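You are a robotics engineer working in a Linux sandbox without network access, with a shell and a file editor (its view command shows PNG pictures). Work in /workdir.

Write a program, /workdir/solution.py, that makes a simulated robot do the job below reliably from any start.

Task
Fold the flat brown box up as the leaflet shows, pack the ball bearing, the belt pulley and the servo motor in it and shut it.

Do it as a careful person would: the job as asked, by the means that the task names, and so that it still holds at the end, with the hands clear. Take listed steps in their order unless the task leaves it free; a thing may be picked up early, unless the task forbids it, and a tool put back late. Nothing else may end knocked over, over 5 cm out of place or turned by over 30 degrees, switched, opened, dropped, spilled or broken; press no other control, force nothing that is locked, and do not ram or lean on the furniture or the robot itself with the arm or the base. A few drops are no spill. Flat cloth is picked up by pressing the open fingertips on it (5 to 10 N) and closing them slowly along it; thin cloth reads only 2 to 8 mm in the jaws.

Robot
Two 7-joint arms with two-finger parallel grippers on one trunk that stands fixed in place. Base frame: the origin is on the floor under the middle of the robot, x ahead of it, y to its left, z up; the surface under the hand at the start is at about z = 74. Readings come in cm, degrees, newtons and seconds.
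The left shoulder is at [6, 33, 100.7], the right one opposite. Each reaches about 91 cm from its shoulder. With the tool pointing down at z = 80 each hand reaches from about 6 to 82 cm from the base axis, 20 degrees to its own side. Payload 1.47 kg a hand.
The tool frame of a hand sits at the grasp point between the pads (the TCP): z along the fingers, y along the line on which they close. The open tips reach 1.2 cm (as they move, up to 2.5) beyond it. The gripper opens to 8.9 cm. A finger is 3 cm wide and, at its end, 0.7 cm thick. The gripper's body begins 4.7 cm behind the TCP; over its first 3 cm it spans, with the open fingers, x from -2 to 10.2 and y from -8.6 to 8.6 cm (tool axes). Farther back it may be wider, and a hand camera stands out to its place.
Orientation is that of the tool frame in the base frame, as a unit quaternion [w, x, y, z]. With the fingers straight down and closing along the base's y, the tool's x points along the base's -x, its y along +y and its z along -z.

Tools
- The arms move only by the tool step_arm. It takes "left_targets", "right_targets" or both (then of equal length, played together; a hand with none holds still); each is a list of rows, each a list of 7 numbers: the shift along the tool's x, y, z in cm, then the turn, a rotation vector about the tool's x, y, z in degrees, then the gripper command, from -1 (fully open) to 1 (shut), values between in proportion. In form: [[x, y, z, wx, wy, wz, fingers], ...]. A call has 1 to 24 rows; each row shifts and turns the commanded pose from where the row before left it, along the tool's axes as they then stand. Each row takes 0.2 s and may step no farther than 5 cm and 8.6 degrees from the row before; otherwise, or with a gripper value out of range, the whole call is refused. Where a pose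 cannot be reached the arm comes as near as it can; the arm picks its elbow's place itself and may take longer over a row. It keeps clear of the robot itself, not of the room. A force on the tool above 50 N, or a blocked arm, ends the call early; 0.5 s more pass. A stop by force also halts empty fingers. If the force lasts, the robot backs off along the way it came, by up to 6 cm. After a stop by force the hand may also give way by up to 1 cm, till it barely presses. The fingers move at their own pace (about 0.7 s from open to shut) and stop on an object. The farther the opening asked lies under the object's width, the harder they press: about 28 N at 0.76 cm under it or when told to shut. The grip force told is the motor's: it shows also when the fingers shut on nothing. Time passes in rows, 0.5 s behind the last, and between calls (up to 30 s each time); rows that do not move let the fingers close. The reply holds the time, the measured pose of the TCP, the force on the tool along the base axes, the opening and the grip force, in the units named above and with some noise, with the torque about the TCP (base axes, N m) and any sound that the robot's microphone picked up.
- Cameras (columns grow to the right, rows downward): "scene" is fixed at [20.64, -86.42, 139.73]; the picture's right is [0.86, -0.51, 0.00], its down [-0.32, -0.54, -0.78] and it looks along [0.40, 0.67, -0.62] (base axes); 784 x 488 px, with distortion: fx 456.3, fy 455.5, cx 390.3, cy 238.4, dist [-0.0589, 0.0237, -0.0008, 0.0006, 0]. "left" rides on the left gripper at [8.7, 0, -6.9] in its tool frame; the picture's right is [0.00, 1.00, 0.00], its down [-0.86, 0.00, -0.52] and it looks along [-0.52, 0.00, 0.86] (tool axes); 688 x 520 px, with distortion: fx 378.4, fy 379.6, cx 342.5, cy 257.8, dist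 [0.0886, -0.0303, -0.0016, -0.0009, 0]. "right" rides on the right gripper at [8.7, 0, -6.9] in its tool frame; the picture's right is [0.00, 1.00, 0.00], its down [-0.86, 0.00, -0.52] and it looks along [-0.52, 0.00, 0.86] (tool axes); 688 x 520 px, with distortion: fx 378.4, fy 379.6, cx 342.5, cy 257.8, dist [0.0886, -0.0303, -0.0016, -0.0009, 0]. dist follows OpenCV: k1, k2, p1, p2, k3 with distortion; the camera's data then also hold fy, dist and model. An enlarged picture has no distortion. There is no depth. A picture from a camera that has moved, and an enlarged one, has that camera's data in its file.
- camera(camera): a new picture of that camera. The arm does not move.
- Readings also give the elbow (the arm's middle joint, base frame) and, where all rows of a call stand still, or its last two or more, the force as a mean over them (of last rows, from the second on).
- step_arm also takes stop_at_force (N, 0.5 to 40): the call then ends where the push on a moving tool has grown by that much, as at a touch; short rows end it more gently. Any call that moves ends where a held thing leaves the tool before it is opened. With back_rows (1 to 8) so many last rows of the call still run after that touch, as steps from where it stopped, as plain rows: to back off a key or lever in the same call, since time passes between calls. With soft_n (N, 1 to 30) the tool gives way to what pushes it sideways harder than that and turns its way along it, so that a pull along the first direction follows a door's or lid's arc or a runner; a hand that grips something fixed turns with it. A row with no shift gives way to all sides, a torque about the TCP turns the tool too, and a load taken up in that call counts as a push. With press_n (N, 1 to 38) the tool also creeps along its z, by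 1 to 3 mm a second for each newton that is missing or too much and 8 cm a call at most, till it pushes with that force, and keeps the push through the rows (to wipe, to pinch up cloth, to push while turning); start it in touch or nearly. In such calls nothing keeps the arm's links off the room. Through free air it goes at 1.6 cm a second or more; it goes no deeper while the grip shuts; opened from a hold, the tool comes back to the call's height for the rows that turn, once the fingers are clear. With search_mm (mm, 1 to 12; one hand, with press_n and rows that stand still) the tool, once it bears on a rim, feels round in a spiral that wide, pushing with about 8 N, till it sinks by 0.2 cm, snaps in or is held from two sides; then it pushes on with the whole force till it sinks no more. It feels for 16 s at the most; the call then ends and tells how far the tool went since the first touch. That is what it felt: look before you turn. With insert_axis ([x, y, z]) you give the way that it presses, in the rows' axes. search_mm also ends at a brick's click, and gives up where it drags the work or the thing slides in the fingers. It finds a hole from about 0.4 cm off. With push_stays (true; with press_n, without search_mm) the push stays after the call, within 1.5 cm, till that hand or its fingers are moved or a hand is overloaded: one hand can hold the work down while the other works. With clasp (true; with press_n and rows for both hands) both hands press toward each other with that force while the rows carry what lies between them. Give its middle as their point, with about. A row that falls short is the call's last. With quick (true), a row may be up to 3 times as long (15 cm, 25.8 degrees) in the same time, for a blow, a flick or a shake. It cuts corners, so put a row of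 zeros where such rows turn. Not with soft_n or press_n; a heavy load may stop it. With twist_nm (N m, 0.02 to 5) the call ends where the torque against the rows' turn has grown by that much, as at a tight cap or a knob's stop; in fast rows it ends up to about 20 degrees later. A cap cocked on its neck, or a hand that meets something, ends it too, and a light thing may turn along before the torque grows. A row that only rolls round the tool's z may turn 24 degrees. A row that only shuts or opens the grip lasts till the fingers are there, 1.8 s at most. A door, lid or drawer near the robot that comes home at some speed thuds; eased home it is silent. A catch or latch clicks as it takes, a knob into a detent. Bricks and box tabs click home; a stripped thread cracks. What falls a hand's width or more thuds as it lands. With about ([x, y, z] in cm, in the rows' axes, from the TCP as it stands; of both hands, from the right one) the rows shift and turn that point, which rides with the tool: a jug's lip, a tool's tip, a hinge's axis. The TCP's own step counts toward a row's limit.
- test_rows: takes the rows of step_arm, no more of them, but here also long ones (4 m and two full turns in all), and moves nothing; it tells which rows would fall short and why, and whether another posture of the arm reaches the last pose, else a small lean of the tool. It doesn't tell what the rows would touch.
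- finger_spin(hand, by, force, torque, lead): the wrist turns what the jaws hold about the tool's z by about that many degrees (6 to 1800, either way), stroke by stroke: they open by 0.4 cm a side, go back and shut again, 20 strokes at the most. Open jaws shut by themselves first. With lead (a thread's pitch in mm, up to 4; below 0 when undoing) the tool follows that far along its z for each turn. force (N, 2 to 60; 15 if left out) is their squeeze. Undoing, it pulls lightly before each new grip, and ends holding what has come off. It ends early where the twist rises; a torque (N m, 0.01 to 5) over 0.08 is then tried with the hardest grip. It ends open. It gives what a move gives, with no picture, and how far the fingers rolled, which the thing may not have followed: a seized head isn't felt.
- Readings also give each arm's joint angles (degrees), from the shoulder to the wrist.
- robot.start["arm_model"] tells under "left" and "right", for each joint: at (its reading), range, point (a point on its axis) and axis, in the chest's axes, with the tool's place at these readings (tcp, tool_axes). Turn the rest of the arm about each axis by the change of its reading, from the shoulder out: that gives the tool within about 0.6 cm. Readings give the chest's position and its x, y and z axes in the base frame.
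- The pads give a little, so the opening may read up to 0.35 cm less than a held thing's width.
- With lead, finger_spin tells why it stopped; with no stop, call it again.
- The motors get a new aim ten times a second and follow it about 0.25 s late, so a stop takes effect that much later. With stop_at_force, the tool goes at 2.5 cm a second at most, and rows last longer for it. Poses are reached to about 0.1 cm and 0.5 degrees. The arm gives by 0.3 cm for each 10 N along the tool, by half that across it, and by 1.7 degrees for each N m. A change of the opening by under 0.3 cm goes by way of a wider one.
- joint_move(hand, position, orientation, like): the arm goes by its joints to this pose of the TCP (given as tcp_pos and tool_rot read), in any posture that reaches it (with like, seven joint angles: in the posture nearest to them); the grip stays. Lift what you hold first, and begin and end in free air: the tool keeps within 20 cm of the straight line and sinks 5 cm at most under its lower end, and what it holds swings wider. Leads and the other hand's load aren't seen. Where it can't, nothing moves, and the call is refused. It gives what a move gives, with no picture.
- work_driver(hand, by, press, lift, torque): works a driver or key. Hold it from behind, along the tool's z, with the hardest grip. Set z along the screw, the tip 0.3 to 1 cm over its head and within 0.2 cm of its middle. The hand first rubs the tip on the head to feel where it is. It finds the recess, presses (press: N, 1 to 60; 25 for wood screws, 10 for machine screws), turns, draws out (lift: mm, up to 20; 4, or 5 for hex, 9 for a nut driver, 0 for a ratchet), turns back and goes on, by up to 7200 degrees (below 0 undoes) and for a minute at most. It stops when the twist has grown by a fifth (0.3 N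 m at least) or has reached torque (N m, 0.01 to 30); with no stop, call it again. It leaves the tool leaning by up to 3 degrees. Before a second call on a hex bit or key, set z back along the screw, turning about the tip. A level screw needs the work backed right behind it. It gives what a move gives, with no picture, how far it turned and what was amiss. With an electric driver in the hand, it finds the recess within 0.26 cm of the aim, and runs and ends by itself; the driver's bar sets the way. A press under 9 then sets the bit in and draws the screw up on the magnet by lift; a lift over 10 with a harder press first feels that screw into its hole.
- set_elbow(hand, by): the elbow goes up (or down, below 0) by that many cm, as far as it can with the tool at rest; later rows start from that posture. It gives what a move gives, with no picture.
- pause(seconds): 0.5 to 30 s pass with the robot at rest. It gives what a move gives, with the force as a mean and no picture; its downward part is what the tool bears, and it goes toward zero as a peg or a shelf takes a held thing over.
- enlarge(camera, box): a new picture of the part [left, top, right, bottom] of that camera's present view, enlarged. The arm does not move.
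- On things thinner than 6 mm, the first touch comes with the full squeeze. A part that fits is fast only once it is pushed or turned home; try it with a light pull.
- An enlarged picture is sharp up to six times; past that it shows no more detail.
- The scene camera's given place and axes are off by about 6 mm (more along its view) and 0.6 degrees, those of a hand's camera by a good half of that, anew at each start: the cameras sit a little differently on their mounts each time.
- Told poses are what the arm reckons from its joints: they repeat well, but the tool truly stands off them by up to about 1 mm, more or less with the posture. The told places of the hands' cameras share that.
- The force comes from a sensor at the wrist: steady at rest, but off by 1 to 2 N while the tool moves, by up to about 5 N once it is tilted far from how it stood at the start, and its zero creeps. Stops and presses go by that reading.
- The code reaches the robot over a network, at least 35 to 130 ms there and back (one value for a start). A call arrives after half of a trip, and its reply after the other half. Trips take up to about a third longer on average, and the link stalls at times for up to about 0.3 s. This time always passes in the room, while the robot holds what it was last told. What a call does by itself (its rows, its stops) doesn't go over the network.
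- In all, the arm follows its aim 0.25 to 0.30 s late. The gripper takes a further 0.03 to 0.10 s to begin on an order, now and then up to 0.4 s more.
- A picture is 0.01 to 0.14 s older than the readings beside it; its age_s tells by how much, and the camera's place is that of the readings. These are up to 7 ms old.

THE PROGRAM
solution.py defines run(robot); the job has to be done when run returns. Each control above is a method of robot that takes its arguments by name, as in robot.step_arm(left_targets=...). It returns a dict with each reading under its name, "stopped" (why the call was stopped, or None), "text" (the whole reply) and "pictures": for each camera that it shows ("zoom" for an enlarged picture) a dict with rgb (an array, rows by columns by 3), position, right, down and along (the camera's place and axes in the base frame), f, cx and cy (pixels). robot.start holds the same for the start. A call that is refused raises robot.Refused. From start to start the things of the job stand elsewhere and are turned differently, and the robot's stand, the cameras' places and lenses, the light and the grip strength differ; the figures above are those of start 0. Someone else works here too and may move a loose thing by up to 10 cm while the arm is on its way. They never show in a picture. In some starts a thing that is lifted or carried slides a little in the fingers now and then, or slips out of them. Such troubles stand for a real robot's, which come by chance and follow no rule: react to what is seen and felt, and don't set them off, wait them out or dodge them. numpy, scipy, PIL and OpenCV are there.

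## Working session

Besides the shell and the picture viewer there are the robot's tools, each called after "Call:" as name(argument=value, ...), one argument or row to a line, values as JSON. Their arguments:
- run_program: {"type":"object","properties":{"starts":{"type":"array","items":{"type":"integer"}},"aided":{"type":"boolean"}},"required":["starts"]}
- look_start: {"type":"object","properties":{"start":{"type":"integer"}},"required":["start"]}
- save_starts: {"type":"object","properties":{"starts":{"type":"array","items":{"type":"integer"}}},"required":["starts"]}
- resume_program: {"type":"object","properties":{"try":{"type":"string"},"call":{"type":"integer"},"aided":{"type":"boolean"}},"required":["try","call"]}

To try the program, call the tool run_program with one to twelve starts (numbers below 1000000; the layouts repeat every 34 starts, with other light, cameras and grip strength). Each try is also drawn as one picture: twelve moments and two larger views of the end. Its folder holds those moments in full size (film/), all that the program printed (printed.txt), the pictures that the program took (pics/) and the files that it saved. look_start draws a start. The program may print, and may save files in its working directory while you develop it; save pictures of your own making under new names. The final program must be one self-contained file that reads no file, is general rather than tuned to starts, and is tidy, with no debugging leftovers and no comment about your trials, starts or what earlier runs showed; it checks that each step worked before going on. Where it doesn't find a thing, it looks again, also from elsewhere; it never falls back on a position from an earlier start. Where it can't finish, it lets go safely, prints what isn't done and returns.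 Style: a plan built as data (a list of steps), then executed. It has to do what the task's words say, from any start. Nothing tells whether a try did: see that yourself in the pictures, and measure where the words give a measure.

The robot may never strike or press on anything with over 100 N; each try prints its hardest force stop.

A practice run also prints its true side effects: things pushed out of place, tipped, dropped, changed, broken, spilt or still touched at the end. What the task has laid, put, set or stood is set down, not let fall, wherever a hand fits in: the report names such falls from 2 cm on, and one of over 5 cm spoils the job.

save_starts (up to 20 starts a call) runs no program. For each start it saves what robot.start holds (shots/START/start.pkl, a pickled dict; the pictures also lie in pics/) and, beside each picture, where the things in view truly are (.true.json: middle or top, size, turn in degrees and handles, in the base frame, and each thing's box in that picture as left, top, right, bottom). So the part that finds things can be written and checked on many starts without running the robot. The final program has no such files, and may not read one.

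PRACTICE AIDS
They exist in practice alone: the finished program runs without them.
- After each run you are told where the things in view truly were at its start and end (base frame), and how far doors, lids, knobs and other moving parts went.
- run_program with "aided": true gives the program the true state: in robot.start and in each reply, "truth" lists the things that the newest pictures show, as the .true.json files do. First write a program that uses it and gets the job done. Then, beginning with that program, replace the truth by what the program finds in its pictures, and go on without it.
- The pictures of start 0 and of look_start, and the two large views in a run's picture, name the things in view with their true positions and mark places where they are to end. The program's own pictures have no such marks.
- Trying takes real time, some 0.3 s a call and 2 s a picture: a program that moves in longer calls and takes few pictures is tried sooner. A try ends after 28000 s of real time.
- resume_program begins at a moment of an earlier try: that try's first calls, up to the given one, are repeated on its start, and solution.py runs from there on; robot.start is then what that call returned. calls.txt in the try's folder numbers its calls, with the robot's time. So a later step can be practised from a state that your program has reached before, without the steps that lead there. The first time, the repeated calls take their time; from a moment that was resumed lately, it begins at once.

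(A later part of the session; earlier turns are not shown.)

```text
truly, at the start (base frame, cm): flat brown box middle [58.9, -12.2, 74.1], turned 164.0 degrees; ball bearing middle [52.4, 17.7, 74.9], turned -87.0 degrees; flat brown box inside top [58.9, -12.4, 74.3], turned 164.0 degrees; belt pulley middle [60.1, 30.5, 74.9], turned -112.0 degrees; servo motor middle [71.1, 21.2, 74.9], turned -98.0 degrees; flat brown box right back ear middle [43.5, -19.5, 74.1], turned to 0.0 degrees (shut 90.0, open 0.0); flat brown box right side middle [46.6, -8.7, 74.1], turned to 0.0 degrees (shut 90.0, open 0.0); flat brown box right lid wing middle [41.4, -30.6, 74.1], turned to 0.0 degrees (shut 90.0, open 0.0); flat brown box back wall middle [55.8, -23.1, 74.1], turned to -0.0 degrees (shut 90.0, open 0.0); flat brown box lid middle [52.8, -33.5, 74.1], turned to 0.0 degrees (shut 90.0, open 0.0); flat brown box right front ear middle [49.7, 2.1, 74.1], turned to -0.0 degrees (shut 90.0, open 0.0); flat brown box front wall middle [62.0, -1.3, 74.1], turned to -0.0 degrees (shut 90.0, open 0.0); flat brown box left back ear middle [68.1, -26.6, 74.1], turned to 0.0 degrees (shut 90.0, open 0.0); flat brown box wall top middle [62.9, 1.5, 74.1], turned to -0.0 degrees (shut 90.0, open 0.0); flat brown box lid flap middle [50.0, -43.5, 74.1], turned to 0.0 degrees (shut 90.0, open 0.0); flat brown box left side middle [71.2, -15.8, 74.1], turned to 0.0 degrees (shut 90.0, open 0.0)
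truly, at the end (base frame, cm): flat brown box middle [51.2, -5.9, 74.1], turned 180.0 degrees; servo motor middle [57.3, -4.7, 75.2], turned -89.0 degrees; flat brown box wall top middle [51.3, 2.5, 79.5], turned to 80.2 degrees (shut 90.0, open 0.0); flat brown box front wall middle [51.3, 2.8, 76.8], turned to 89.5 degrees (shut 90.0, open 0.0); flat brown box inner wall middle [51.3, 2.1, 77.0], turned to 98.9 degrees (shut 90.0, open 0.0); flat brown box lid flap middle [51.3, 1.6, 76.9], turned to 86.3 degrees (shut 90.0, open 0.0); flat brown box back wall middle [51.2, -14.7, 76.8], turned to 87.7 degrees (shut 90.0, open 0.0); flat brown box lid middle [51.2, -6.6, 79.3], turned to 93.5 degrees (shut 90.0, open 0.0); flat brown box right side middle [41.1, -5.8, 76.8], turned to 89.5 degrees (shut 90.0, open 0.0); flat brown box right lid wing middle [41.6, -6.2, 77.2], turned to 90.8 degrees (shut 90.0, open 0.0); flat brown box left lid wing middle [60.9, -6.4, 77.2], turned to 91.9 degrees (shut 90.0, open 0.0); flat brown box left side middle [61.4, -6.0, 76.8], turned to 89.5 degrees (shut 90.0, open 0.0)
truly, parts that move: flat brown box right back ear turns from 90 (shut) to 0 (open) degrees: 0 at the start, -23.2 to 151.2 on the way, 89.6 at the end; flat brown box right side turns from 90 (shut) to 0 (open) degrees: 0 at the start, 0 to 145.4 on the way, 89.5 at the end; flat brown box right lid wing turns from 90 (shut) to 0 (open) degrees: 0 at the start, -1.1 to 172 on the way, 90.8 at the end; flat brown box back wall turns from 90 (shut) to 0 (open) degrees: -0 at the start, -1.6 to 90.5 on the way, 87.7 at the end; flat brown box lid turns from 90 (shut) to 0 (open) degrees: 0 at the start, -0.5 to 93.5 on the way, 93.5 at the end; flat brown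 box right front ear turns from 90 (shut) to 0 (open) degrees: -0 at the start, -23.2 to 152.3 on the way, 89.6 at the end; flat brown box front wall turns from 90 (shut) to 0 (open) degrees: -0 at the start, -0 to 93.1 on the way, 89.5 at the end; flat brown box left back ear turns from 90 (shut) to 0 (open) degrees: 0 at the start, -10.4 to 152.6 on the way, 89.6 at the end
The box is folded, packed and shut.

start 1030: the program ran to its end; ended at 846 s after 378 calls; force stops 0; side effects: none; picture: runs/092_start1030/film.png
truly, at the start (base frame, cm): flat brown box middle [48.0, -6.3, 74.1], turned 165.0 degrees; ball bearing middle [37.7, 19.7, 74.9], turned -92.0 degrees; flat brown box inside top [47.9, -6.5, 74.3], turned 165.0 degrees; belt pulley middle [55.7, 17.9, 74.9], turned -55.0 degrees; servo motor middle [64.8, 21.0, 74.9], turned 146.0 degrees; flat brown box back wall middle [45.0, -17.2, 74.1], turned to -0.0 degrees (shut 90.0, open 0.0); flat brown box left back ear middle [57.3, -20.6, 74.1], turned to 0.0 degrees (shut 90.0, open 0.0); flat brown box lid middle [42.1, -27.6, 74.1], turned to 0.0 degrees (shut 90.0, open 0.0); flat brown box left lid wing middle [53.4, -31.1, 74.1], turned to 0.0 degrees (shut 90.0, open 0.0); flat brown box left side middle [60.3, -9.7, 74.1], turned to 0.0 degrees (shut 90.0, open 0.0); flat brown box right back ear middle [32.7, -13.8, 74.1], turned to 0.0 degrees (shut 90.0, open 0.0); flat brown box right lid wing middle [30.7, -24.9, 74.1], turned to 0.0 degrees (shut 90.0, open 0.0); flat brown box right side middle [35.6, -2.9, 74.1], turned to 0.0 degrees (shut 90.0, open 0.0); flat brown box lid flap middle [39.4, -37.6, 74.1], turned to 0.0 degrees (shut 90.0, open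 0.0); flat brown box front wall middle [51.0, 4.6, 74.1], turned to -0.0 degrees (shut 90.0, open 0.0); flat brown box left front ear middle [63.3, 1.1, 74.1], turned to -0.0 degrees (shut 90.0, open 0.0)
truly, at the end (base frame, cm): flat brown box middle [51.2, -6.0, 74.1], turned 180.0 degrees; servo motor middle [56.8, -5.0, 75.2], turned 180.0 degrees; flat brown box wall top middle [51.3, 2.3, 79.5], turned to 80.9 degrees (shut 90.0, open 0.0); flat brown box front wall middle [51.3, 2.7, 76.8], turned to 89.5 degrees (shut 90.0, open 0.0); flat brown box inner wall middle [51.3, 1.9, 77.0], turned to 98.2 degrees (shut 90.0, open 0.0); flat brown box lid flap middle [51.3, 1.6, 77.0], turned to 89.5 degrees (shut 90.0, open 0.0); flat brown box back wall middle [51.1, -14.7, 76.8], turned to 90.1 degrees (shut 90.0, open 0.0); flat brown box lid middle [51.2, -6.5, 79.3], turned to 90.7 degrees (shut 90.0, open 0.0); flat brown box right lid wing middle [41.6, -6.1, 77.3], turned to 92.2 degrees (shut 90.0, open 0.0); flat brown box right side middle [41.0, -5.9, 76.8], turned to 89.3 degrees (shut 90.0, open 0.0); flat brown box left lid wing middle [60.8, -6.3, 77.3], turned to 92.9 degrees (shut 90.0, open 0.0); flat brown box left side middle [61.4, -6.1, 76.8], turned to 89.3 degrees (shut 90.0, open 0.0); blue plug middle [57.6, 57.6, 74.7], turned -93.0 degrees
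truly, parts that move: flat brown box back wall turns from 90 (shut) to 0 (open) degrees: -0 at the start, -1.8 to 90.5 on the way, 90.1 at the end; flat brown box left back ear turns from 90 (shut) to 0 (open) degrees: 0 at the start, -9 to 152 on the way, 89.7 at the end; flat brown box lid turns from 90 (shut) to 0 (open) degrees: 0 at the start, -0.5 to 90.7 on the way, 90.7 at the end; flat brown box left lid wing turns from 90 (shut) to 0 (open) degrees: 0 at the start, 0 to 172 on the way, 92.9 at the end; flat brown box left side turns from 90 (shut) to 0 (open) degrees: 0 at the start, 0 to 139.5 on the way, 89.3 at the end; flat brown box right back ear turns from 90 (shut) to 0 (open) degrees: 0 at the start, -19.9 to 151.9 on the way, 89.7 at the end; flat brown box right lid wing turns from 90 (shut) to 0 (open) degrees: 0 at the start, 0 to 172 on the way, 92.2 at the end; flat brown box right side turns from 90 (shut) to 0 (open) degrees: 0 at the start, 0 to 144.2 on the way, 89.3 at the end
The box is folded, packed and shut.

start 1033: the program ran to its end; ended at 821 s after 378 calls; force stops 0; side effects: none; picture: runs/092_start1033/film.png
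truly, at the start (base frame, cm): flat brown box middle [55.6, -9.2, 74.1], turned -161.0 degrees; ball bearing middle [48.8, 21.5, 74.9], turned 22.0 degrees; flat brown box inside top [55.6, -9.4, 74.3], turned -161.0 degrees; belt pulley middle [64.5, 21.6, 74.9], turned 125.0 degrees; servo motor middle [55.8, 22.9, 74.9], turned 88.0 degrees; flat brown box right side middle [43.5, -13.4, 74.1], turned to 0.0 degrees (shut 90.0, open 0.0); flat brown box right front ear middle [39.8, -2.7, 74.1], turned to -0.0 degrees (shut 90.0, open 0.0); flat brown box right back ear middle [47.1, -24.0, 74.1], turned to 0.0 degrees (shut 90.0, open 0.0); flat brown box front wall middle [51.9, 1.5, 74.1], turned to -0.0 degrees (shut 90.0, open 0.0); flat brown box back wall middle [59.3, -19.9, 74.1], turned to -0.0 degrees (shut 90.0, open 0.0); flat brown box wall top middle [50.9, 4.3, 74.1], turned to -0.0 degrees (shut 90.0, open 0.0); flat brown box inner wall middle [50.0, 7.1, 74.1], turned to -0.0 degrees (shut 90.0, open 0.0); flat brown box right lid wing middle [51.8, -34.3, 74.1], turned to 0.0 degrees (shut 90.0, open 0.0); flat brown box left side middle [67.7, -5.1, 74.1], turned to 0.0 degrees (shut 90.0, open 0.0); flat brown box left front ear middle [64.0, 5.6, 74.1], turned to -0.0 degrees (shut 90.0, open 0.0); flat brown box lid middle [62.8, -30.2, 74.1], turned to 0.0 degrees (shut 90.0, open 0.0)
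truly, at the end (base frame, cm): flat brown box middle [51.3, -6.1, 74.1], turned 179.0 degrees; servo motor middle [57.0, -4.8, 75.2], turned 89.0 degrees; flat brown box wall top middle [51.4, 2.3, 79.5], turned to 79.6 degrees (shut 90.0, open 0.0); flat brown box front wall middle [51.4, 2.6, 76.8], turned to 89.6 degrees (shut 90.0, open 0.0); flat brown box inner wall middle [51.4, 1.9, 77.0], turned to 99.5 degrees (shut 90.0, open 0.0); flat brown box lid flap middle [51.4, 1.6, 76.8], turned to 88.9 degrees (shut 90.0, open 0.0); flat brown box left front ear middle [58.7, 2.2, 76.8], turned to 89.6 degrees (shut 90.0, open 0.0); flat brown box back wall middle [51.2, -14.7, 76.8], turned to 90.1 degrees (shut 90.0, open 0.0); flat brown box lid middle [51.3, -6.5, 79.2], turned to 91.4 degrees (shut 90.0, open 0.0); flat brown box right lid wing middle [41.7, -6.1, 77.2], turned to 91.3 degrees (shut 90.0, open 0.0); flat brown box right side middle [41.2, -5.9, 76.8], turned to 89.4 degrees (shut 90.0, open 0.0); flat brown box left lid wing middle [61.0, -6.4, 77.2], turned to 92.2 degrees (shut 90.0, open 0.0); flat brown box left side middle [61.5, -6.2, 76.8], turned to 89.4 degrees (shut 90.0, open 0.0)
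truly, parts that move: flat brown box right side turns from 90 (shut) to 0 (open) degrees: 0 at the start, 0 to 145.7 on the way, 89.4 at the end; flat brown box right front ear turns from 90 (shut) to 0 (open) degrees: -0 at the start, -23.8 to 151.7 on the way, 89.6 at the end; flat brown box right back ear turns from 90 (shut) to 0 (open) degrees: 0 at the start, -23.8 to 152.2 on the way, 89.6 at the end; flat brown box front wall turns from 90 (shut) to 0 (open) degrees: -0 at the start, -0 to 93.9 on the way, 89.6 at the end; flat brown box back wall turns from 90 (shut) to 0 (open) degrees: -0 at the start, -1.8 to 90.5 on the way, 90.1 at the end; flat brown box wall top turns from 90 (shut) to 0 (open) degrees: -0 at the start, -0 to 98.2 on the way, 79.6 at the end; flat brown box inner wall turns from 90 (shut) to 0 (open) degrees: -0 at the start, -0 to 110.4 on the way, 99.5 at the end; flat brown box right lid wing turns from 90 (shut) to 0 (open) degrees: 0 at the start, 0 to 172 on the way, 91.3 at the end
The box is folded, packed and shut.
```

```bash
cd /workdir && sed -n 1,470p solution.py
```

```text
"""Folds a flat mailer box, packs a ball bearing, a belt pulley and a servo motor in it and shuts the lid.

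The job is the list PLAN at the end. Each step is done, checked with the hands' cameras and done again if need be.
Lengths are in cm, angles in degrees, forces in newtons.
"""

import re
from collections import namedtuple
from contextlib import suppress
from functools import partial

import cv2
import numpy as np
from scipy.spatial.distance import cdist
from scipy.spatial.transform import Rotation

# ---- Moving the arms -------------------------------------------------------------------------------------------------

HANDS = ("left", "right")
SHOULDERS = {"left": np.array([6.0, 33.0, 100.7]), "right": np.array([6.0, -33.0, 100.7])}
TABLE = 74.0
JAW_SPAN = 8.9
PAD = 1.5  # half a finger's width
REACH = 69.5  # level distance from a shoulder at which the wrist still moves freely
GIVE = 0.038  # cm that a hand strays outward for each newton it presses down
UP = np.array([0.0, 0.0, 1.0])


class Failed(Exception):
    """A step could not be done."""


def turn(axis, degrees):
    """Rotation matrix for a turn about an axis."""
    axis = np.asarray(axis, float)
    return cv2.Rodrigues(np.radians(degrees) * axis / np.linalg.norm(axis))[0]


def heading(degrees):
    """Level unit vector."""
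    return np.array([np.cos(np.radians(degrees)), np.sin(np.radians(degrees)), 0.0])


def down(yaw=0.0, lean=0.0, toward=0.0):
    """Tool pointing down, its camera toward `yaw`, its wrist leaning by `lean` toward `toward`."""
    return turn(heading(toward + 90), lean) @ turn(UP, yaw) @ np.diag([1.0, -1.0, -1.0])


def finger_length(opening):
    """How far the fingertips stand out beyond the TCP."""
    return np.sqrt(5.5 ** 2 - (opening / 2 - 0.85) ** 2) - 3.0


def outward(hand, aim):
    """Level direction from a hand's shoulder to an aim."""
    way = (aim.tcp - SHOULDERS[hand]) * [1, 1, 0]
    return way / np.linalg.norm(way)


def bearing_of(vector):
    return np.degrees(np.arctan2(vector[1], vector[0]))


def wrist_bend(hand, aim):
    """How far the wrist is turned from having the camera on the side away from the shoulder."""
    return (bearing_of(aim.rot[:, 0]) - bearing_of(outward(hand, aim)) + 180) % 360 - 180


def wrist_turn(hand, aim):
    """The tool's yaw, counted so that the wrist never turns the camera through the direction of its shoulder."""
    return bearing_of(outward(hand, aim)) + wrist_bend(hand, aim)


def arm_line(hand, aim):
    """Points along an arm as seen from above, from its shoulder to its wrist."""
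    return np.linspace(SHOULDERS[hand], aim.tip - 27 * aim.rot[:, 2], 30)[:, :2]


def in_reach(hand, aim):
    line = arm_line(hand, aim)
    return np.linalg.norm(line[-1] - line[0]) <= REACH


def arm_gap(aims):
    """How near the two arms come to each other, as seen from above."""
    left, right = (arm_line(hand, aims[hand]) for hand in HANDS)
    return np.linalg.norm(left[:, None] - right, axis=-1).min()


class Aim:
    """A pose of a hand, given by the point between its fingertips, and the opening of its jaws."""

    def __init__(self, tip, rot, opening=0.0):
        self.tip, self.rot, self.opening = np.asarray(tip, float), rot, opening
        self.tcp = self.tip - finger_length(opening) * rot[:, 2]

    @classmethod
    def at_tcp(cls, tcp, rot, opening):
        return cls(tcp + finger_length(opening) * rot[:, 2], rot, opening)

    def shifted(self, by):
        return Aim(self.tip + by, self.rot, self.opening)

    def raised(self, by):
        return self.shifted(by * UP)

    def opened(self, opening):
        return Aim(self.tip, self.rot, opening)


class Arms:
    """Moves the hands along paths of aims and keeps track of what they were last told."""

    def __init__(self, robot):
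        self.robot, self.reply = robot, robot.start
        self.told, self.opening, self.strain, self.clicks = {}, {}, {}, 0
        for hand in HANDS:
            self.told[hand] = self.pose(hand)
            self.opening[hand] = self.width(hand) if self.width(hand) > 0.4 else 0.0

    def pose(self, hand):
        w, x, y, z = self.reply[hand + "_tool_rot"]
        return np.array(self.reply[hand + "_tcp_pos"], float), Rotation.from_quat([x, y, z, w]).as_matrix()

    def width(self, hand):
        return self.reply[hand + "_width"]

    def force(self, hand):
        return np.array(self.reply.get(hand + "_mean force", self.reply[hand + "_wrist_force"]), float)

    def here(self, hand):
        """Where the hand is, as an aim."""
        return Aim.at_tcp(*self.pose(hand), self.opening[hand])

    def call(self, control, **arguments):
        self.reply = getattr(self.robot, control)(**arguments)
        heard = [line for line in self.reply["text"].splitlines() if line.startswith("heard")]
        self.clicks += sum(line.count("click") for line in heard)
        return self.reply

    def divide(self, paths, step, swing):
        """Cuts the paths into equally many aims, each within a row's reach of the one before."""
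        stops = {hand: [] for hand in paths}
        last = {hand: self.told[hand] for hand in paths}
        for index in range(max(map(len, paths.values()))):
            aims = {hand: path[min(index, len(path) - 1)] for hand, path in paths.items()}
            shifts = {hand: aim.tcp - last[hand][0] for hand, aim in aims.items()}
            turns = {hand: Rotation.from_matrix(last[hand][1].T @ aim.rot).as_rotvec() for hand, aim in aims.items()}
            needed = max(max(np.linalg.norm(shifts[hand]) / step, np.degrees(np.linalg.norm(turns[hand])) / swing)
                         for hand in aims)
            count = int(np.ceil(needed - 1e-6)) or 1
            for hand, aim in aims.items():
                for share in np.linspace(0, 1, count + 1)[1:]:
                    rot = last[hand][1] @ Rotation.from_rotvec(share * turns[hand]).as_matrix()
                    stops[hand].append(Aim.at_tcp(last[hand][0] + share * shifts[hand], rot, aim.opening))
                last[hand] = aim.tcp, aim.rot
        return stops

    def rows(self, hand, aims):
        rows, (tcp, rot) = [], self.told[hand]
        for aim in aims:
            spin = Rotation.from_matrix(rot.T @ aim.rot).as_rotvec(degrees=True)
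            rows.append([float(value) for value in (*(rot.T @ (aim.tcp - tcp)), *spin, 1 - 2 * aim.opening / JAW_SPAN)])
            tcp, rot = aim.tcp, aim.rot
        return rows

    def move(self, paths, step=4.0, swing=8.0, free=False, carrying=False, **options):
        """Plays one path a hand, together. Returns the stop by touch, if one was asked for and came."""
        paths = {hand: path if isinstance(path, list) else [path] for hand, path in paths.items()}
        self.strain = {hand: strain for hand, strain in self.strain.items() if hand not in paths}
        while all(paths.values()):
            paths = self.divide(paths, step, swing)
            done = min(24, *map(len, paths.values()))
            targets = {hand + "_targets": self.rows(hand, path[:done]) for hand, path in paths.items()}
            reply = self.call("step_arm", **targets, **options)
            stopped = reply["stopped"]
            if any(float(short) > 0.6 for short in re.findall(r"short by ([\d.]+) cm", reply["text"])):
                self.told = {hand: self.pose(hand) for hand in HANDS}
                raise Failed("a hand can't reach where it should")
            emptied = re.search(r"row (\d+).*left the tool", stopped or "")
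            if emptied:
                done = min(done, int(emptied.group(1)))
            strayed = stopped or "out of reach" in reply["text"] or "press_n" in options
            for hand, path in paths.items():
                adrift = strayed or (free and done == len(path))
                self.opening[hand] = path[done - 1].opening
                self.told[hand] = self.pose(hand) if adrift else (path[done - 1].tcp, path[done - 1].rot)
            if stopped and not emptied and "stop_at_force" in options and "limit" not in stopped:
                return stopped
            if stopped and (carrying or not emptied):
                self.told = {hand: self.pose(hand) for hand in HANDS}
                raise Failed(stopped)
            paths = {hand: path[done:] for hand, path in paths.items()}
        return None

    def swing_to(self, hand, aim):
        """Goes through free air by the joints, into a posture with the elbow up; by rows where they find no way."""
        side, azimuth = 1 if hand == "left" else -1, bearing_of(outward(hand, aim))
        like = [-side * azimuth, 10, 0, 110, 0, 60, side * wrist_bend(hand, aim)]
        x, y, z, w = Rotation.from_matrix(aim.rot).as_quat()
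        try:
            self.call("joint_move", hand=hand, position=[float(value) for value in aim.tcp],
                      orientation=[float(w), float(x), float(y), float(z)], like=[float(value) for value in like])
            self.told[hand] = self.pose(hand)
        except self.robot.Refused:
            self.travel(hand, aim)

    def touch(self, hand, aim, force=3.0, step=0.15):
        """Creeps toward the aim. Returns where the hand met something, or None."""
        stopped = self.move({hand: aim}, step=step, stop_at_force=force)
        return self.here(hand) if stopped else None

    def press(self, hand, force, pull=(0, 0, 0), tries=3):
        """From a touch, presses straight down until the hand is next moved, straining sideways by `pull` cm."""
        aim = Aim.at_tcp(*self.told[hand], self.opening[hand])
        strain = pull - GIVE * force * outward(hand, aim)
        try:
            self.move({hand: [aim.shifted(strain - self.strain.get(hand, 0))] * 4}, step=0.25, press_n=force,
                      push_stays=True, insert_axis=[float(value) for value in aim.rot.T @ -UP])
            self.strain[hand] = strain
        except Failed as trouble:
            if tries == 1 or "blocked" not in str(trouble):
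                raise
            self.press(hand, 0.9 * force, 0.7 * np.asarray(pull), tries - 1)

    def rise(self, hand, by, step=2.5):
        """Lifts the hand straight up into free air, easing off first if it presses."""
        if hand in self.strain:
            self.press(hand, 6)
        self.told[hand] = self.pose(hand)
        self.move({hand: self.here(hand).raised(by)}, step=step, free=True)

    def route(self, hand, aim, height):
        """A path at a safe height to above the aim, the wrist turning the way that its joint allows."""
        start = self.here(hand)
        twist = wrist_turn(hand, aim) - wrist_turn(hand, start)
        tilt = Rotation.from_matrix(turn(UP, -twist) @ aim.rot @ start.rot.T).as_rotvec()
        first, last = (end.raised(max(0.0, TABLE + height - end.tip[2])) for end in (start, aim))
        count = int(max(abs(twist) / 40, 1)) + 1
        return [Aim(first.tip + share * (last.tip - first.tip),
                    turn(UP, share * twist) @ Rotation.from_rotvec(share * tilt).as_matrix() @ start.rot, aim.opening)
                for share in np.linspace(0, 1, count + 1)]

    def travel(self, hand, aim, height=10, carrying=False):
        """Takes the hand through free air to above its aim, and then carefully down."""
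        self.told[hand] = self.pose(hand)
        path = self.route(hand, aim, height)
        self.move({hand: path}, free=True, carrying=carrying)
        lower = path[-1].tip[2] > aim.tip[2] + 0.01
        if lower and self.move({hand: aim}, step=2.0, free=True, carrying=carrying, stop_at_force=8):
            raise Failed(f"the {hand} hand met something on its way down")


# ---- The box ---------------------------------------------------------------------------------------------------------

# The blank, in its own frame: x across it, y from the middle of the floor toward the front wall.
CARD = 0.3
HALF_X, HALF_Y, WALL = 10.15, 8.65, 5.32
EAR_Y = 8.33
SIDES = {-1: "near", 1: "far"}
ENDS = {-1: "back", 1: "front"}


def both_ways(half):
    return half + [(-x, y) for x, y in reversed(half)]


def cut_blank():
    """Each panel's parent and outline. The outline's last and first corner lie on its crease."""
    panels = {
        "floor": (None, both_ways([(HALF_X, -HALF_Y), (HALF_X, 8.75)])),
        "front wall": ("floor", both_ways([(10.25, 8.75), (10.25, 14.05)])),
        "wall top": ("front wall", both_ways([(9.9, 14.05), (9.9, 14.75)])),
        "inner wall": ("wall top", both_ways([(9.85, 14.75), (9.53, 19.82)])),
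        "back wall": ("floor", both_ways([(10.15, -HALF_Y), (10.15, -13.96)])),
        "lid": ("back wall", both_ways([(9.68, -13.96), (9.68, -30.24)])),
        "flap": ("lid", both_ways([(9.25, -30.24), (8.05, -34.7)]))}
    for side, name in SIDES.items():
        wing = [(9.68, -14.5), (11.05, -15.05), (12.55, -16.4), (14.18, -19.3), (14.18, -27.85), (9.68, -29.65)]
        wall = [(HALF_X, -EAR_Y), (HALF_X + WALL, -EAR_Y), (HALF_X + WALL, EAR_Y), (HALF_X, EAR_Y)]
        ear = [(10.4, EAR_Y), (10.4, 14.32), (14.3, 14.32), (15.28, 12.3), (15.28, EAR_Y)]
        panels[f"{name} wing"] = "lid", [(side * x, y) for x, y in wing]
        panels[f"{name} side"] = "floor", [(side * x, y) for x, y in wall]
        for end, place in ENDS.items():
            panels[f"{name} {place} ear"] = f"{name} side", [(side * x, end * y) for x, y in ear]
    return {name: hinged(parent, np.array([(x, y, CARD / 2) for x, y in outline]))
            for name, (parent, outline) in panels.items()}


def hinged(parent, outline):
    """A panel with the axis about which it folds up."""
    axis = outline[0] - outline[-1]
    return parent, outline, axis * np.sign(np.cross(axis, outline[1] - outline[0])[2])


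def rim_weights(corners):
    """Weights of an outline's corners that give points along its edges, and points a little further inside."""
    own, following = np.eye(corners), np.roll(np.eye(corners), -1, 0)
    first, last = 0.92 * own + 0.08 * following, 0.08 * own + 0.92 * following
    rim = np.linspace(first, last, RIM_COUNT, axis=1).reshape(-1, corners)
    return rim, 0.9 * rim + 0.1 / corners


PANELS = cut_blank()
RIM_COUNT = 10
RIM = {name: rim_weights(len(outline)) for name, (_, outline, _) in PANELS.items()}
Rim = namedtuple("Rim", "index normals ends share")


class Box:
    """Where the box stands, and by how much each panel is folded up."""

    def __init__(self, x, y, yaw, folds=()):
        self.origin, self.yaw, self.rot = np.array([x, y, TABLE]), yaw, turn(UP, yaw)
        self.folds = {**dict.fromkeys(PANELS, 0.0), **dict(folds)}

    def world(self, points):
        return self.origin + np.asarray(points, float) @ self.rot.T

    def local(self, points):
        return (np.asarray(points, float) - self.origin) @ self.rot

    def aim(self, point, rot, opening=0.0):
        return Aim(self.world(point), self.rot @ rot, opening)

    def folded(self, folds):
        return Box(*self.origin[:2], self.yaw, {**self.folds, **folds})

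    def slabs(self):
        """Each panel's outline as it stands, once on either face of the card."""
        frames, slabs = {None: (self.rot, self.origin)}, {}
        for name, (parent, outline, axis) in PANELS.items():
            fold, (rot, shift) = turn(axis, self.folds[name]), frames[parent]
            frames[name] = rot, shift = rot @ fold, rot @ (outline[0] - fold @ outline[0]) + shift
            slabs[name] = (outline + [[CARD / 2 * UP], [-CARD / 2 * UP]]) @ rot.T + shift
        return slabs


# ---- Seeing ----------------------------------------------------------------------------------------------------------

class Grid:
    """A raster on the table: rows run along x, columns along y."""

    def __init__(self, low, high, cell):
        self.low, self.cell = np.array(low, float), cell
        x, y = np.meshgrid(*(np.arange(first, last, cell) for first, last in zip(low, high)), indexing="ij")
        self.points = np.stack([x, y, np.full_like(x, TABLE)], -1)

    def peak(self, scores):
        index = np.unravel_index(np.argmax(scores), scores.shape)
        return self.points[index], scores[index]


DESK = Grid((10, -75), (96, 52), 0.5)
CAMERA_PLACE, CAMERA_AXIS = np.array([8.7, 0, -6.9]), np.array([-0.52, 0, 0.86])  # in the tool's axes
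MOUNT_DOUBT = np.full(6, 0.35)  # cm and degrees by which a camera may sit off its told place
FINGER_IN_VIEW = np.array([(0.19, 0.6), (0.29, 0.6), (0.5, 0.9), (0.5, 1), (0.23, 1), (0.17, 0.72)])
BURNT = 250  # above this, a pixel's red is cut off by overexposure
CARD_RED, FINGER_RED, GRAIN_YELLOW = 0.085, -0.038, 0.05  # how much redder or yellower these are than light wood


def wood_tint(tint, clear, burnt):
    """The tint of the table, which is the lightest of the warm things in a picture.

    Where the table is overexposed, its redness is taken from what is not: wood in shade and card, or else the fingers.
    """
    redness, yellowness, lightness = cv2.split(tint)
    light = clear & (lightness > np.median(lightness))
    warm = light & (yellowness > np.percentile(yellowness[light], 80) - 0.12)
    lightest = warm & (lightness >= np.percentile(lightness[warm], 75))
    wood = np.median(tint[lightest], 0)
    if burnt[lightest].mean() > 0.2:
        intact, card = warm & ~burnt & (yellowness > wood[1]), yellowness > wood[1] + 1.5 * GRAIN_YELLOW
        if intact.sum() > 6000:
            wood[0] = np.median((redness - CARD_RED * card)[intact])
        else:
            wood[0] = np.median(redness[~clear & (lightness > 2.5)]) - FINGER_RED
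    return wood


class Camera:
    """What is known of a hand's camera: how it sits on its mount, and in what colour it shows the table's wood."""

    def __init__(self):
        self.mount, self.wood, self.calibrated = np.zeros(6), None, False


class View:
    """An undistorted picture from a hand's camera, taken with the jaws wide open.

    `tint` holds how red, how yellow and how light each pixel is, measured from the wood.
    `card` tells whether a pixel shows the box, from -1 (no) to 1 (yes).
    """

    def __init__(self, picture, camera):
        self.told, self.mount = picture, camera.mount
        self.lens = np.array([[picture["f"], 0, picture["cx"]], [0, picture["fy"], picture["cy"]], [0, 0, 1]])
        height, width = picture["rgb"].shape[:2]
        clear = np.ones((height, width), np.float32)
        for side in (-1, 1):
            cv2.fillPoly(clear, [np.int32((FINGER_IN_VIEW * [side, 1] + [0.5, 0]) * [width, height])], 0)
        rgb, clear = (cv2.undistort(layer, self.lens, np.array(picture["dist"], float))
                      for layer in (np.float32(picture["rgb"]), clear))
        self.clear = np.float32(cv2.erode(clear, np.ones((3, 3))) > 0.99)
        rgb = cv2.GaussianBlur(rgb, (0, 0), 0.7)
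        red, green, blue = cv2.split(np.log(rgb + 4))
        tint, burnt = np.dstack([red - green, green - blue, green]), rgb[..., 0] > BURNT
        if camera.wood is None:
            camera.wood = wood_tint(tint, self.clear > 0, burnt)
        self.tint = tint - camera.wood
        least_red, yellowness, _ = self.tint[burnt].T  # where red is cut off, card still shows by being yellower
        self.tint[burnt, 0] = np.maximum(least_red, yellowness + (least_red - GRAIN_YELLOW) / 2)
        brown = np.minimum(self.tint[..., 0] / 0.04 - 1, 2 * (self.tint[..., 2] + 1.9))
        self.card = np.clip(brown, -1, 1) * self.clear

    def eye(self, mount=None):
        """Place and axes of the camera, corrected by a shift and a turn in its own axes."""
        mount = self.mount if mount is None else mount
        axes = np.array([self.told[key] for key in ("right", "down", "along")], float).T
        return self.told["position"] + axes @ mount[:3], axes @ cv2.Rodrigues(np.radians(mount[3:]))[0]

    def project(self, points, mount=None):
        """Column and row at which points show."""
        position, axes = self.eye(mount)
        rays = (points - position) @ axes @ self.lens.T
        return rays[..., :2] / np.maximum(rays[..., 2:], 0.1)

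    def from_above(self, layer, grid, height=0.0):
        """One of the picture's layers, laid onto a level plane over the table."""
        return sample(layer, self.project(grid.points + height * UP))

    def silhouette(self, box):
        return painted([self.project(slab) for slab in box.slabs().values()], self.card.shape)


def sample(layer, pixels):
    return cv2.remap(layer, np.float32(pixels), None, cv2.INTER_LINEAR)


def painted(shapes, size):
    """A mask of convex shapes."""
    mask = np.zeros(size, np.uint8)
    for corners in shapes:
        cv2.fillConvexPoly(mask, cv2.convexHull(np.int32(np.round(corners.reshape(-1, 2) * 16))), 1, shift=4)
    return mask


def bare_table(views):
    """Where the raster shows wood or card, rather than the floor, paper or other things."""
    votes = 0
    for view in views:
        _, yellowness, lightness = cv2.split(cv2.blur(view.tint, (5, 5)))
        warm = (yellowness > -0.05) & (lightness > -0.55)
        votes = votes + view.from_above(np.where(warm, view.clear, -view.clear), DESK)
    _, labels, sizes, _ = cv2.connectedComponentsWithStats(np.uint8(votes > 0), connectivity=4)
    return labels == 1 + np.argmax(sizes[1:, cv2.CC_STAT_AREA])


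def locate(views, box, yaws):
    """Searches the whole table for the shape that the box, as it is folded, covers in the pictures."""
    cards, half = [view.from_above(view.card, DESK) for view in views], 100

    def agreement(view, card, slabs):
        eye = view.eye()[0]
        shadows = [eye + (slab - eye) * (eye[2] - TABLE) / (eye[2] - slab[..., 2:]) for slab in slabs]
        cells = [(shadow - box.origin)[..., 1::-1] / DESK.cell + half for shadow in shadows]
        shape = painted(cells, (2 * half + 1,) * 2)
        kernel = np.float32(2.0 * shape - cv2.dilate(shape, np.ones((9, 9))))
        return cv2.filter2D(card, -1, kernel, borderType=cv2.BORDER_CONSTANT)
```

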